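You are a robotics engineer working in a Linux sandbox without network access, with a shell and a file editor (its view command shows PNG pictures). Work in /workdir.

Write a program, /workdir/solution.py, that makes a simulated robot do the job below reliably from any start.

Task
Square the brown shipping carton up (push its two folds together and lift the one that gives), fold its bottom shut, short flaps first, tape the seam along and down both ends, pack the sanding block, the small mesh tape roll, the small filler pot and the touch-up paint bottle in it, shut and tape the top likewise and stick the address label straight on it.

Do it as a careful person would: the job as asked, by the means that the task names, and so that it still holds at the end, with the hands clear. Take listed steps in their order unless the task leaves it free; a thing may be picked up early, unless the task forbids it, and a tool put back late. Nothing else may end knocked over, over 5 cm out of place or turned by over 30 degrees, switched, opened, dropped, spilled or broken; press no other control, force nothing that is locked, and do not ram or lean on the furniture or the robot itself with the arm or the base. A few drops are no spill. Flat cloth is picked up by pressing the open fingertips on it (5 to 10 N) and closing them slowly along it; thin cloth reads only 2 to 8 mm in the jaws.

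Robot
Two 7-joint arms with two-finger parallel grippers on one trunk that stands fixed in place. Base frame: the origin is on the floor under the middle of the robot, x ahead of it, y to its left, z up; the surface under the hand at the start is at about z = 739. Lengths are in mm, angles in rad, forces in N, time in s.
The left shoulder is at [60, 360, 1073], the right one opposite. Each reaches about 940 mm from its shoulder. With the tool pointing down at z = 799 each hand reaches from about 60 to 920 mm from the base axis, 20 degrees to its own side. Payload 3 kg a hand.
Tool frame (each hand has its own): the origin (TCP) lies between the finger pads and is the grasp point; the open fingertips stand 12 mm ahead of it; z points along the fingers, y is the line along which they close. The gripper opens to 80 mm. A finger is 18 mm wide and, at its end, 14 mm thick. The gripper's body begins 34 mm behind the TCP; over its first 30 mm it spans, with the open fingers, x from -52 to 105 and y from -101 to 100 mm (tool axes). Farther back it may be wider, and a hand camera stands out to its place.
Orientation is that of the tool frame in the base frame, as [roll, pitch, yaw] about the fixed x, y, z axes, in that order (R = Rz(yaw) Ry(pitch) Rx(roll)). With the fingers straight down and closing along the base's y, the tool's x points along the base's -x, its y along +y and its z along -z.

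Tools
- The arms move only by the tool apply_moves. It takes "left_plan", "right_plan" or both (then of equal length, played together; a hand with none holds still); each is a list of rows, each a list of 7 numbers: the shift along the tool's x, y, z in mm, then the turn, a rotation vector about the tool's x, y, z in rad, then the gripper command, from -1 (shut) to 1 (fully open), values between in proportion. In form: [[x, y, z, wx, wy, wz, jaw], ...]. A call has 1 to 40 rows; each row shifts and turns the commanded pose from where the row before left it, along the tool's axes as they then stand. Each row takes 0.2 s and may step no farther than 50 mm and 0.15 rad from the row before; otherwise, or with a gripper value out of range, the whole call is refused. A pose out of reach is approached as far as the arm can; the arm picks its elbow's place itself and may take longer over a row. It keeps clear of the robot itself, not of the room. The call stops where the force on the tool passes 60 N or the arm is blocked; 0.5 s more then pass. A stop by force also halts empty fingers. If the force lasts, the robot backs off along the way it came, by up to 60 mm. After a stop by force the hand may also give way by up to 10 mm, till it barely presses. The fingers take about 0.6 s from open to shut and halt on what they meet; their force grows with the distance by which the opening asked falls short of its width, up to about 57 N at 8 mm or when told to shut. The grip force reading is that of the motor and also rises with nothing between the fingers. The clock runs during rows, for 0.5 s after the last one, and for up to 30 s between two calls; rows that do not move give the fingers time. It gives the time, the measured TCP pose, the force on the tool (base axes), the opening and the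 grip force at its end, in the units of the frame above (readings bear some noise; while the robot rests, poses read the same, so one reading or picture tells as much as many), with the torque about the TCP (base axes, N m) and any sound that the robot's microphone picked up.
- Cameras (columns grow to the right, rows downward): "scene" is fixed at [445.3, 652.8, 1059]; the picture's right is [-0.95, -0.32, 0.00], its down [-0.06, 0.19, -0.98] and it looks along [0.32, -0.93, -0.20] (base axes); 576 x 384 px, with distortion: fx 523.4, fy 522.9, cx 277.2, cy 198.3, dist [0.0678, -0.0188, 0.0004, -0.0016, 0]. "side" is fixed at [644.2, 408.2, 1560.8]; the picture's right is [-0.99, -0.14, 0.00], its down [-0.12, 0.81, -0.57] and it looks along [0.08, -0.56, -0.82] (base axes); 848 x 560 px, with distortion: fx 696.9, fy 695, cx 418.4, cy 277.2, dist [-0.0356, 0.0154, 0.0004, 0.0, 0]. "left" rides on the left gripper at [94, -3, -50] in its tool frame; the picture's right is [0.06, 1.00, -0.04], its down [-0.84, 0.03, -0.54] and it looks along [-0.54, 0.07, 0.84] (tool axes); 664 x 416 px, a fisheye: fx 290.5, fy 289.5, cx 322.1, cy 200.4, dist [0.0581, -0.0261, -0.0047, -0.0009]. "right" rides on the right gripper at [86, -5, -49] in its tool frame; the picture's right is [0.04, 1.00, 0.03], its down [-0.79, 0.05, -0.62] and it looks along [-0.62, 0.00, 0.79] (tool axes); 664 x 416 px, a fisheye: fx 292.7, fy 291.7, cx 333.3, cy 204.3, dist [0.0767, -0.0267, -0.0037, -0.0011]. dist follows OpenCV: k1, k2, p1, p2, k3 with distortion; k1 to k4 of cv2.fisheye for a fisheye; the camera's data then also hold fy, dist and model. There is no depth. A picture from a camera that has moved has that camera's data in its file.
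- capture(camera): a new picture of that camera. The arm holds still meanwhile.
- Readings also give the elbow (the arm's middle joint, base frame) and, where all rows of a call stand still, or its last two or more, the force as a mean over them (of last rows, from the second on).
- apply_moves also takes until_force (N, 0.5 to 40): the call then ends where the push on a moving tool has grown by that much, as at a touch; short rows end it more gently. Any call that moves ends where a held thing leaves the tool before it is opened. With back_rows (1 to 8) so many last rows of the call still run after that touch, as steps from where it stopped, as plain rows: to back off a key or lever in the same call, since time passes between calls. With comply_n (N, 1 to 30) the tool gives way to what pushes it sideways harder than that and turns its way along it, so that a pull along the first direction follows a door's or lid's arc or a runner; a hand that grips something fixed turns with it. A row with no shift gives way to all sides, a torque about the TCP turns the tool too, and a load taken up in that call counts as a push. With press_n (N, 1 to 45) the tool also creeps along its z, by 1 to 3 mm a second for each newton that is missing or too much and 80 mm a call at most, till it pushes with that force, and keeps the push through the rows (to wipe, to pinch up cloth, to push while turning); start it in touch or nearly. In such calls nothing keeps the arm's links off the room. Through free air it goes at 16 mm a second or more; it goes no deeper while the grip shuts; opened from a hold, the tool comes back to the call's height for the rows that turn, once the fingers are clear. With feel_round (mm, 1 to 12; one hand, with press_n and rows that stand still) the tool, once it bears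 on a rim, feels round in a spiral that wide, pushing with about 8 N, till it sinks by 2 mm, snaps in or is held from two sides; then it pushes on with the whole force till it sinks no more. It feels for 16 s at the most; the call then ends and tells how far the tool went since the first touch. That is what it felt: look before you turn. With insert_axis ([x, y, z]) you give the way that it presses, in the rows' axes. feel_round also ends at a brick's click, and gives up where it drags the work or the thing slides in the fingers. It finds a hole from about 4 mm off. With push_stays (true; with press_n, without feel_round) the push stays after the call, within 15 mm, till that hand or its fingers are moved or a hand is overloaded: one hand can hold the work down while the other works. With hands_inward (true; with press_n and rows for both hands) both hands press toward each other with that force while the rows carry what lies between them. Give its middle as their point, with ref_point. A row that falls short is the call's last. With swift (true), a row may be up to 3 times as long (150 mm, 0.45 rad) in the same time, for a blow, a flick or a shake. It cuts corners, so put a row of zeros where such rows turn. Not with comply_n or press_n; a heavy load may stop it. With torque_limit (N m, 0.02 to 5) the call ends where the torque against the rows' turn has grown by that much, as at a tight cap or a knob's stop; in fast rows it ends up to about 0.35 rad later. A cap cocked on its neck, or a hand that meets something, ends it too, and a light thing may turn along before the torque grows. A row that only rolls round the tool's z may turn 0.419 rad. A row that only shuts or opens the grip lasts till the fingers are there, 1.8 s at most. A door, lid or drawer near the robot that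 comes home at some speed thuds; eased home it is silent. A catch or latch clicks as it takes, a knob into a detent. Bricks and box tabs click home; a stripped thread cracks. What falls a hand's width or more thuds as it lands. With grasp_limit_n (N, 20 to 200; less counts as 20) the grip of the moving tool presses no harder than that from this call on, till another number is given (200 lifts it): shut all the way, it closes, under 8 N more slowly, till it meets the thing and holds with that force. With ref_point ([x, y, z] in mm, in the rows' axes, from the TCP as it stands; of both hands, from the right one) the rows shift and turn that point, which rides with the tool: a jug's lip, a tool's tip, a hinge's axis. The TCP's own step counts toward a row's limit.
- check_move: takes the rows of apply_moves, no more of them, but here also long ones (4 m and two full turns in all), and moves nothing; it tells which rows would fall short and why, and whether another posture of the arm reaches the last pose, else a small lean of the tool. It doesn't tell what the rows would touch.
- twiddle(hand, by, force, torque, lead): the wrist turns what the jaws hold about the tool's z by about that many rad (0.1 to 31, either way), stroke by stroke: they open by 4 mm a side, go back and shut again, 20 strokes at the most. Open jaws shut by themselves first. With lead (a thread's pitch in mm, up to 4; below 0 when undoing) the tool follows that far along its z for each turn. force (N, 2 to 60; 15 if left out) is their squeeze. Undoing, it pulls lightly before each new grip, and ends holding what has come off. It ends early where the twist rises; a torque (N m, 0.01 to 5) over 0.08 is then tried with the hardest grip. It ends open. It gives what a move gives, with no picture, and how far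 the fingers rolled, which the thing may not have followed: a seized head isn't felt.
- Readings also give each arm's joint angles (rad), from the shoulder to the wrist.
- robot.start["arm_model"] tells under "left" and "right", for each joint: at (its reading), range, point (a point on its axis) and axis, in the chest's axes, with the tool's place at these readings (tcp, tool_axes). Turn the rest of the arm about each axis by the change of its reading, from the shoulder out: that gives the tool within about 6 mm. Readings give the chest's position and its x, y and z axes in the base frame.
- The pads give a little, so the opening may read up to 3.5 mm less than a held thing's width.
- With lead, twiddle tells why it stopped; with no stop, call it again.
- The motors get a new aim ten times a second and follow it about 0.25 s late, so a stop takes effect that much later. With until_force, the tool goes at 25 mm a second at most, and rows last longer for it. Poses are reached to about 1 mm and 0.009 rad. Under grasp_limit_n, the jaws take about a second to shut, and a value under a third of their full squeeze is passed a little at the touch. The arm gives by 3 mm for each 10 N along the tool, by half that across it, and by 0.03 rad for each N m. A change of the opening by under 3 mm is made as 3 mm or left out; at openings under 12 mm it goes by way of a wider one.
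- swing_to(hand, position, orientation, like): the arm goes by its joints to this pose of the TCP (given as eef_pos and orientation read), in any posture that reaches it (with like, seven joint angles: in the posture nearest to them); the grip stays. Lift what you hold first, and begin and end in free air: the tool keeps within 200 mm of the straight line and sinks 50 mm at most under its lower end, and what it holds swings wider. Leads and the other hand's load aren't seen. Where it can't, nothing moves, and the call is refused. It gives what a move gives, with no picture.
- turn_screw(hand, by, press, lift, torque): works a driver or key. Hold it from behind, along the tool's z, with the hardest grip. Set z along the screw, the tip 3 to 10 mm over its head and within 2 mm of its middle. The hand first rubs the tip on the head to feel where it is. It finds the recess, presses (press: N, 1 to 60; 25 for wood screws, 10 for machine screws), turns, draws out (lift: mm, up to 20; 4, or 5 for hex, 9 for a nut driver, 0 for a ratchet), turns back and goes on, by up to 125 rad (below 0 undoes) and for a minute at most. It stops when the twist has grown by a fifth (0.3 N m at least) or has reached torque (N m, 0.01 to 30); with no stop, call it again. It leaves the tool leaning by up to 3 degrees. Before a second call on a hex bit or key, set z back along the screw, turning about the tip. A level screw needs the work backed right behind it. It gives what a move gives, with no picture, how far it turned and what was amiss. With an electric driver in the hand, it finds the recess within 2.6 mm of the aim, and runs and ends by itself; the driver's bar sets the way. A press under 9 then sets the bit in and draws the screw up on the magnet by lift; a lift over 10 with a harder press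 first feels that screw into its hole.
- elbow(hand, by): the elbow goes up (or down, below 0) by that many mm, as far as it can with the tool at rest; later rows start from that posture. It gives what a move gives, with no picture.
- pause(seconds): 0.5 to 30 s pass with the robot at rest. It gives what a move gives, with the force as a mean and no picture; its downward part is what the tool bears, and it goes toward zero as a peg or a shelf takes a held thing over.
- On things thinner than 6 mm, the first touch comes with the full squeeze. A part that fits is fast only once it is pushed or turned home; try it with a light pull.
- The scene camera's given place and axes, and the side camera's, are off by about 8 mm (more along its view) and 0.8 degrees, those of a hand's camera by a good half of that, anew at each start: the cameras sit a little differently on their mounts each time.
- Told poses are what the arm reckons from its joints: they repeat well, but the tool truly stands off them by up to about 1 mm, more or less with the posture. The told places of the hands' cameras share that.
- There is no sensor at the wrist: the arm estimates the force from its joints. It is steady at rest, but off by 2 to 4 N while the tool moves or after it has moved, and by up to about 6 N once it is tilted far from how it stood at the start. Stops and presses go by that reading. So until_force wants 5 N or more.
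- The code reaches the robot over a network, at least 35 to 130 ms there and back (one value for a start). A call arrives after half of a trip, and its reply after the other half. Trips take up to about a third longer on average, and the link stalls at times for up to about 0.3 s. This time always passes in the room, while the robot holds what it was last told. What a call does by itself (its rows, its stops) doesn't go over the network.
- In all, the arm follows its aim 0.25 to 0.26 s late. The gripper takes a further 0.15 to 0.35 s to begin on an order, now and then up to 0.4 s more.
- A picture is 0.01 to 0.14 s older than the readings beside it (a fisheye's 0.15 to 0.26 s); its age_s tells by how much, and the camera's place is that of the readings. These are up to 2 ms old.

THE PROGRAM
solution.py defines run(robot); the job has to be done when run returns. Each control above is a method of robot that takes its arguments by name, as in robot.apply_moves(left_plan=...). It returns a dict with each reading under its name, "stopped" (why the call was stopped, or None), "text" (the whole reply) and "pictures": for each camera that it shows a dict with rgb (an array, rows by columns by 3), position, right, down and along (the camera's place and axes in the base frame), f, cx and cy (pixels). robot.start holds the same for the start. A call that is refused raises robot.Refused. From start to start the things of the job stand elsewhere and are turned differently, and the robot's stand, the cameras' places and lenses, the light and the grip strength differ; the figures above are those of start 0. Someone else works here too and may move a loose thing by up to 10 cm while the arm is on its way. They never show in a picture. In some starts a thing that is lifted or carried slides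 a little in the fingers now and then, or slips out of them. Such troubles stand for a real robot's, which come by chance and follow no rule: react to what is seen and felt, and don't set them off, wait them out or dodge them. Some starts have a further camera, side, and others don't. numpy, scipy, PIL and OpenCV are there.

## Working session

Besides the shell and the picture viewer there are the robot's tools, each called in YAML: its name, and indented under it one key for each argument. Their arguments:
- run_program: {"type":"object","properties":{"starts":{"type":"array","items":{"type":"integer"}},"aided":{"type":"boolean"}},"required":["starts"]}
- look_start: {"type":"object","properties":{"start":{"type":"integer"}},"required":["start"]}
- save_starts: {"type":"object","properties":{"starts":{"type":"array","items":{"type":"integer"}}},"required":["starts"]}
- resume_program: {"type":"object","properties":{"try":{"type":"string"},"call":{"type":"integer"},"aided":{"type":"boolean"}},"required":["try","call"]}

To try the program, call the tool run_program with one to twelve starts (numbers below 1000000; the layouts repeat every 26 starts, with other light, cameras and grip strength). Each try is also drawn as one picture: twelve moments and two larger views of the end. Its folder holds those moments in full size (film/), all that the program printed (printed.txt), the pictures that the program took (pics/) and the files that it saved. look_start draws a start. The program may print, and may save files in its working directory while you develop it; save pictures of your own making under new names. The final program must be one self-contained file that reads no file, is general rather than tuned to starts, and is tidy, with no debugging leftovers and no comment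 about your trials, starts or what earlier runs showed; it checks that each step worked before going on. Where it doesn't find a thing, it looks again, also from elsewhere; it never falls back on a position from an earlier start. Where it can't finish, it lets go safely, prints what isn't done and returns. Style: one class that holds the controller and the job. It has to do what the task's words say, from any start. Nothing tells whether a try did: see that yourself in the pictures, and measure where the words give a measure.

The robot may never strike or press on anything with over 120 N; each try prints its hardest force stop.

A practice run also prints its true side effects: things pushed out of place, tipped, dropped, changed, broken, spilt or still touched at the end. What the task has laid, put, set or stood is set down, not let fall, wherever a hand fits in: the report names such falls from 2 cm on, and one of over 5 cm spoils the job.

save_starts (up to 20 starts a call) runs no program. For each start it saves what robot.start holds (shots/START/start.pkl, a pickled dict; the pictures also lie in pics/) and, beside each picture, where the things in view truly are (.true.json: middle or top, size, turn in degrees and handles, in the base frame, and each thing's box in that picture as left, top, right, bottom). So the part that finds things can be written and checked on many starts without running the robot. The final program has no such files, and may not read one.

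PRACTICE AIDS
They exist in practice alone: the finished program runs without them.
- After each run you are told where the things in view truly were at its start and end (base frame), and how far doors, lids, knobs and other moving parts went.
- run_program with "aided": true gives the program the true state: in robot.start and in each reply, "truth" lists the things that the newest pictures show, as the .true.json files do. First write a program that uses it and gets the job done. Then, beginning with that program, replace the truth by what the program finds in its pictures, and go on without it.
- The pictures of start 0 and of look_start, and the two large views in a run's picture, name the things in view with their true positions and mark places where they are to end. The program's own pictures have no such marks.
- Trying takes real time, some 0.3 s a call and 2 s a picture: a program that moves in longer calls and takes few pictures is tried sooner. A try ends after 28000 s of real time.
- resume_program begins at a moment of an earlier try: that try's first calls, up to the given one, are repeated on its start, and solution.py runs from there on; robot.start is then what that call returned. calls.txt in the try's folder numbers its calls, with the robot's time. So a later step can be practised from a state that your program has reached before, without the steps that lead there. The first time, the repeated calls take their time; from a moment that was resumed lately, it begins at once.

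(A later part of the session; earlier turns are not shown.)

View /tmp/m0.png

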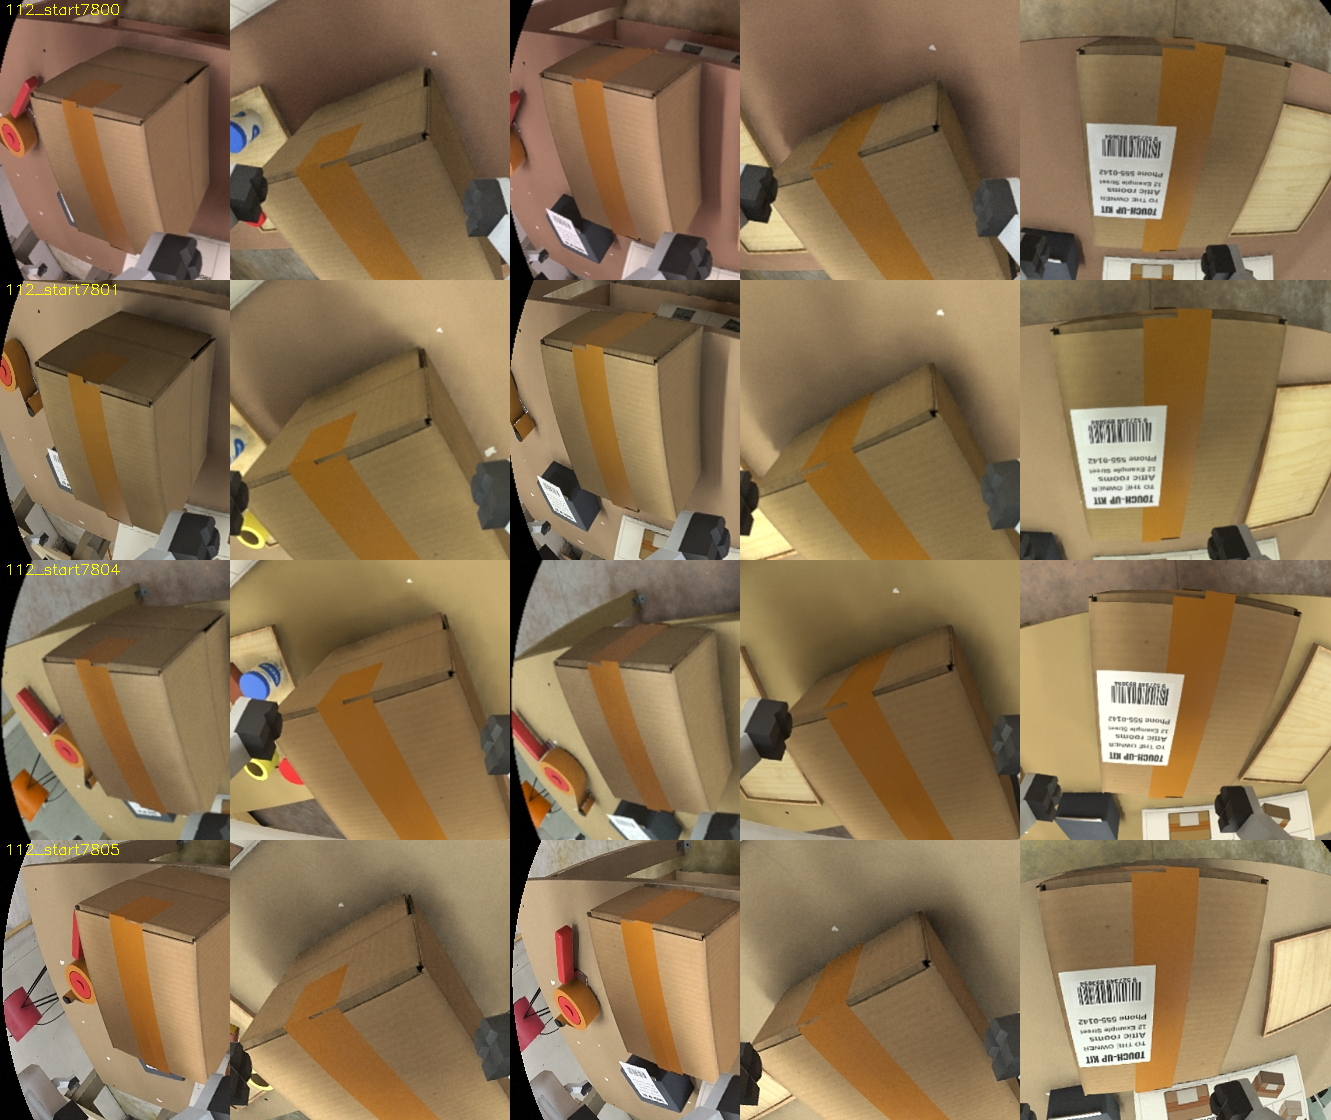

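View /tmp/m1.png

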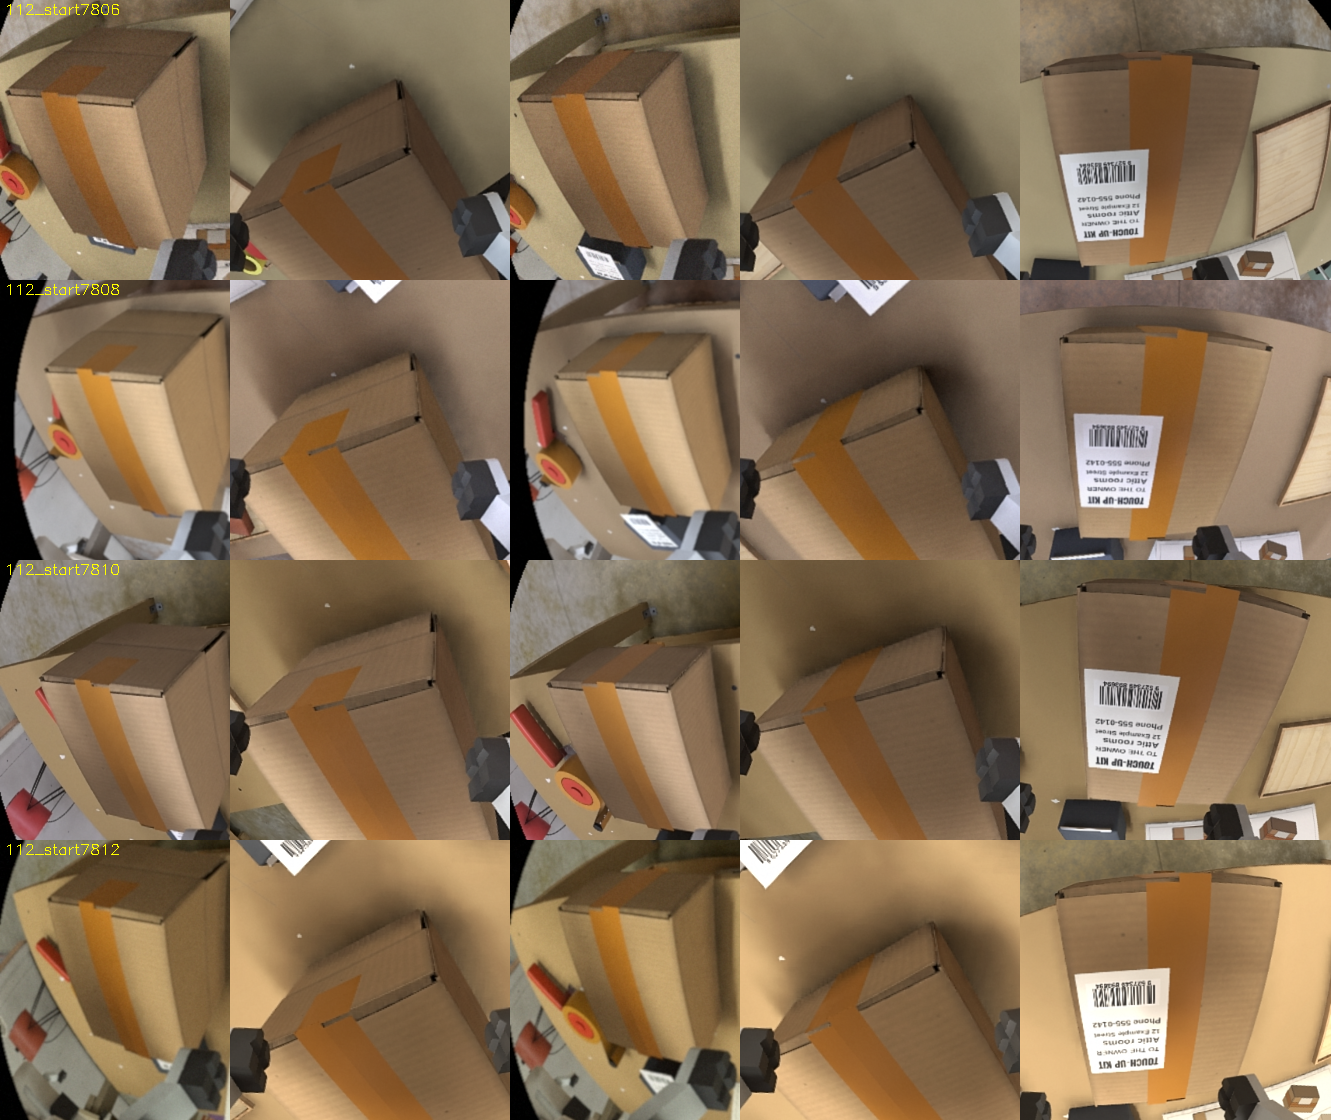

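View /tmp/m2.png

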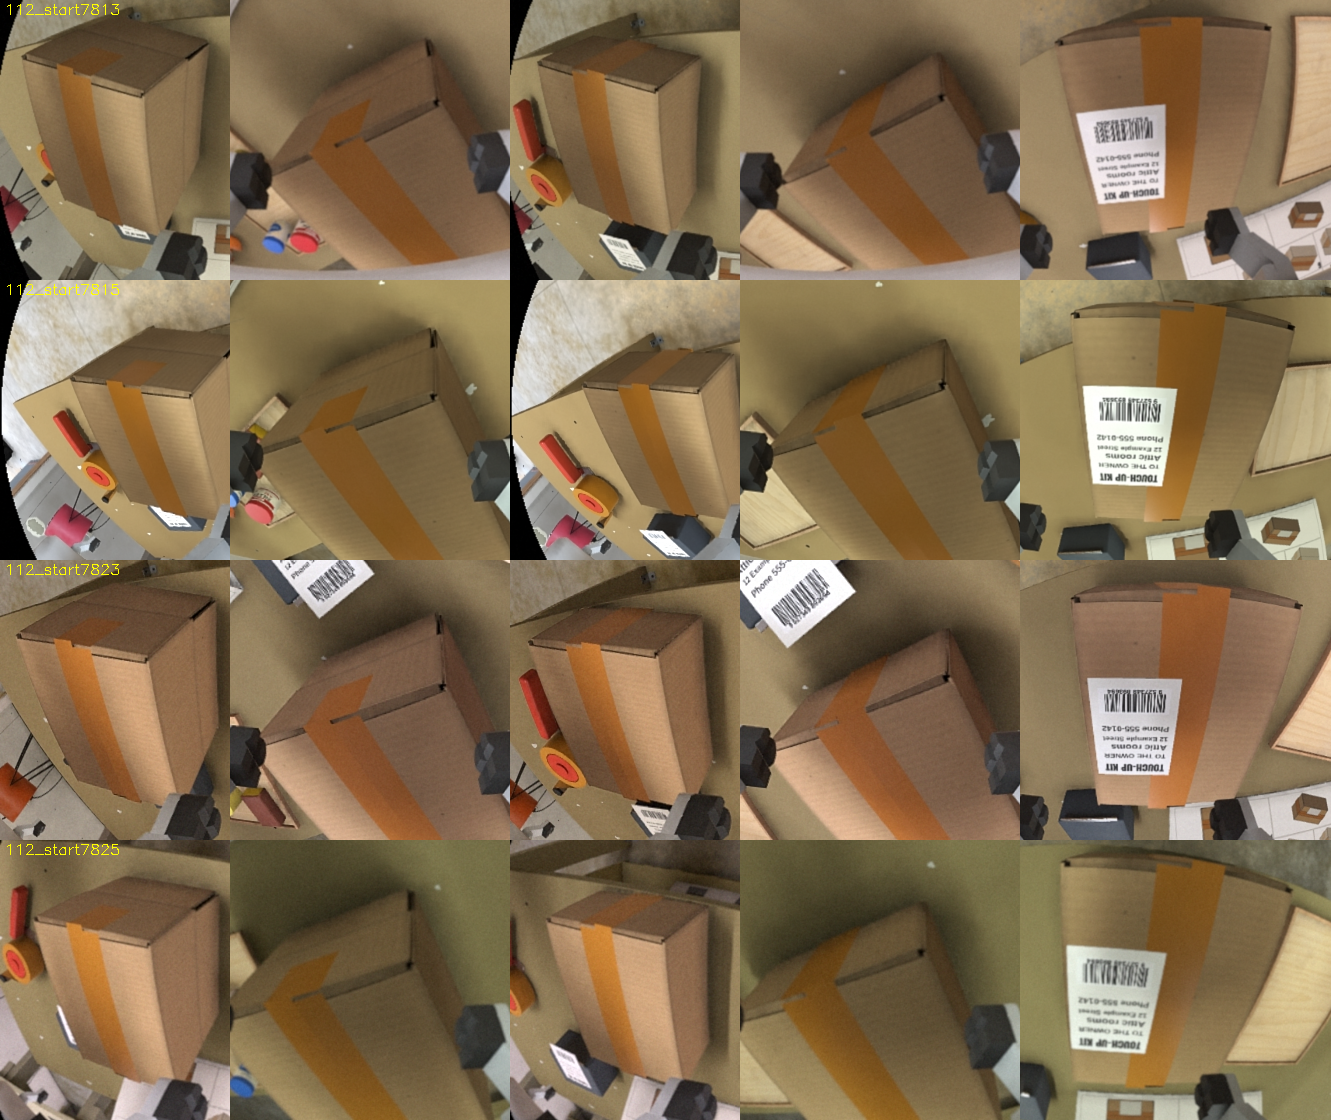

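```bash
cd /workdir && python3 -m py_compile solution.py && echo compiled; grep -nE "open\(|pickle|imwrite|imread|truth|\.save\(|np\.load|start [0-9]|TODO|DEBUG|debug" solution.py; grep -nE "^class |^def |^import |^from " solution.py; for d in runs/112_*; do echo "== $d"; tail -n 12 $d/printed.txt; done
```

```text
compiled
6:import itertools
7:import re
8:from contextlib import suppress
9:from functools import partial
10:from types import SimpleNamespace as Thing
12:import cv2
13:import numpy as np
14:from scipy.ndimage import gaussian_filter, gaussian_filter1d
15:from scipy.optimize import least_squares
16:from scipy.signal import fftconvolve
17:from scipy.spatial.transform import Rotation
38:def check(condition, complaint):
45:def unit(v):
50:def sin(deg):
54:def cos(deg):
58:def rot(axis, deg):
62:def pose(point, R, tip=(0, 0, 0)):
70:def axes(z, x):
76:def between(A, B, s):
81:def shifted(T, by):
85:def apart(A, B):
89:def outside(offsets, yaw, half):
97:def pixels(view, points):
106:def rays(view, places):
115:def sample(image, places):
119:def outline(points):
124:def box(middle, sides, eye, count=6):
133:def ring(middle, a, b, first=0, last=360, count=20):
138:def drum(middle, half, radius, eye):
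148:def likeness(tone, tint):
153:def shows_paper(view, point):
160:def edge_profiles(view, strokes, reach):
171:def fit(views, model, guess, spread):
194:def best_fit(views, model, guesses, spread):
198:def sweep(views, height, model, yaws, patches, step=3):
228:class Packer:
1165:def run(robot):
== runs/112_start7800
The label sits 2 mm from the middle of the flap, turned by 0.1 degrees.
The carton is packed, taped and labelled.
== runs/112_start7801
The label sits 2 mm from the middle of the flap, turned by 0.7 degrees.
The carton is packed, taped and labelled.
== runs/112_start7804
The label sits 3 mm from the middle of the flap, turned by 0.3 degrees.
The carton is packed, taped and labelled.
== runs/112_start7805
The label sits 4 mm from the middle of the flap, turned by 0.8 degrees.
The carton is packed, taped and labelled.
== runs/112_start7806
The label sits 5 mm from the middle of the flap, turned by 0.2 degrees.
The carton is packed, taped and labelled.
== runs/112_start7808
The label sits 2 mm from the middle of the flap, turned by 0.7 degrees.
The carton is packed, taped and labelled.
== runs/112_start7810
Trying again: stopped in row 4 (left hand): the held thing left the tool; the commanded pose is now the measured one.
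The label sits 1 mm from the middle of the flap, turned by 0.4 degrees.
The carton is packed, taped and labelled.
== runs/112_start7812
Trying again: the flat carton is not where it was.
The label sits 1 mm from the middle of the flap, turned by 0.5 degrees.
The carton is packed, taped and labelled.
== runs/112_start7813
Trying again: something is in the way beside the folds.
The label sits 1 mm from the middle of the flap, turned by 0.2 degrees.
The carton is packed, taped and labelled.
== runs/112_start7815
The label sits 5 mm from the middle of the flap, turned by 1.1 degrees.
The carton is packed, taped and labelled.
== runs/112_start7823
Trying again: stopped in row 4 (left hand): the held thing left the tool; the commanded pose is now the measured one.
The label sits 2 mm from the middle of the flap, turned by 0.1 degrees.
The carton is packed, taped and labelled.
== runs/112_start7825
Trying again: the label is not where it was.
The label sits 2 mm from the middle of the flap, turned by 0.9 degrees.
The carton is packed, taped and labelled.
```

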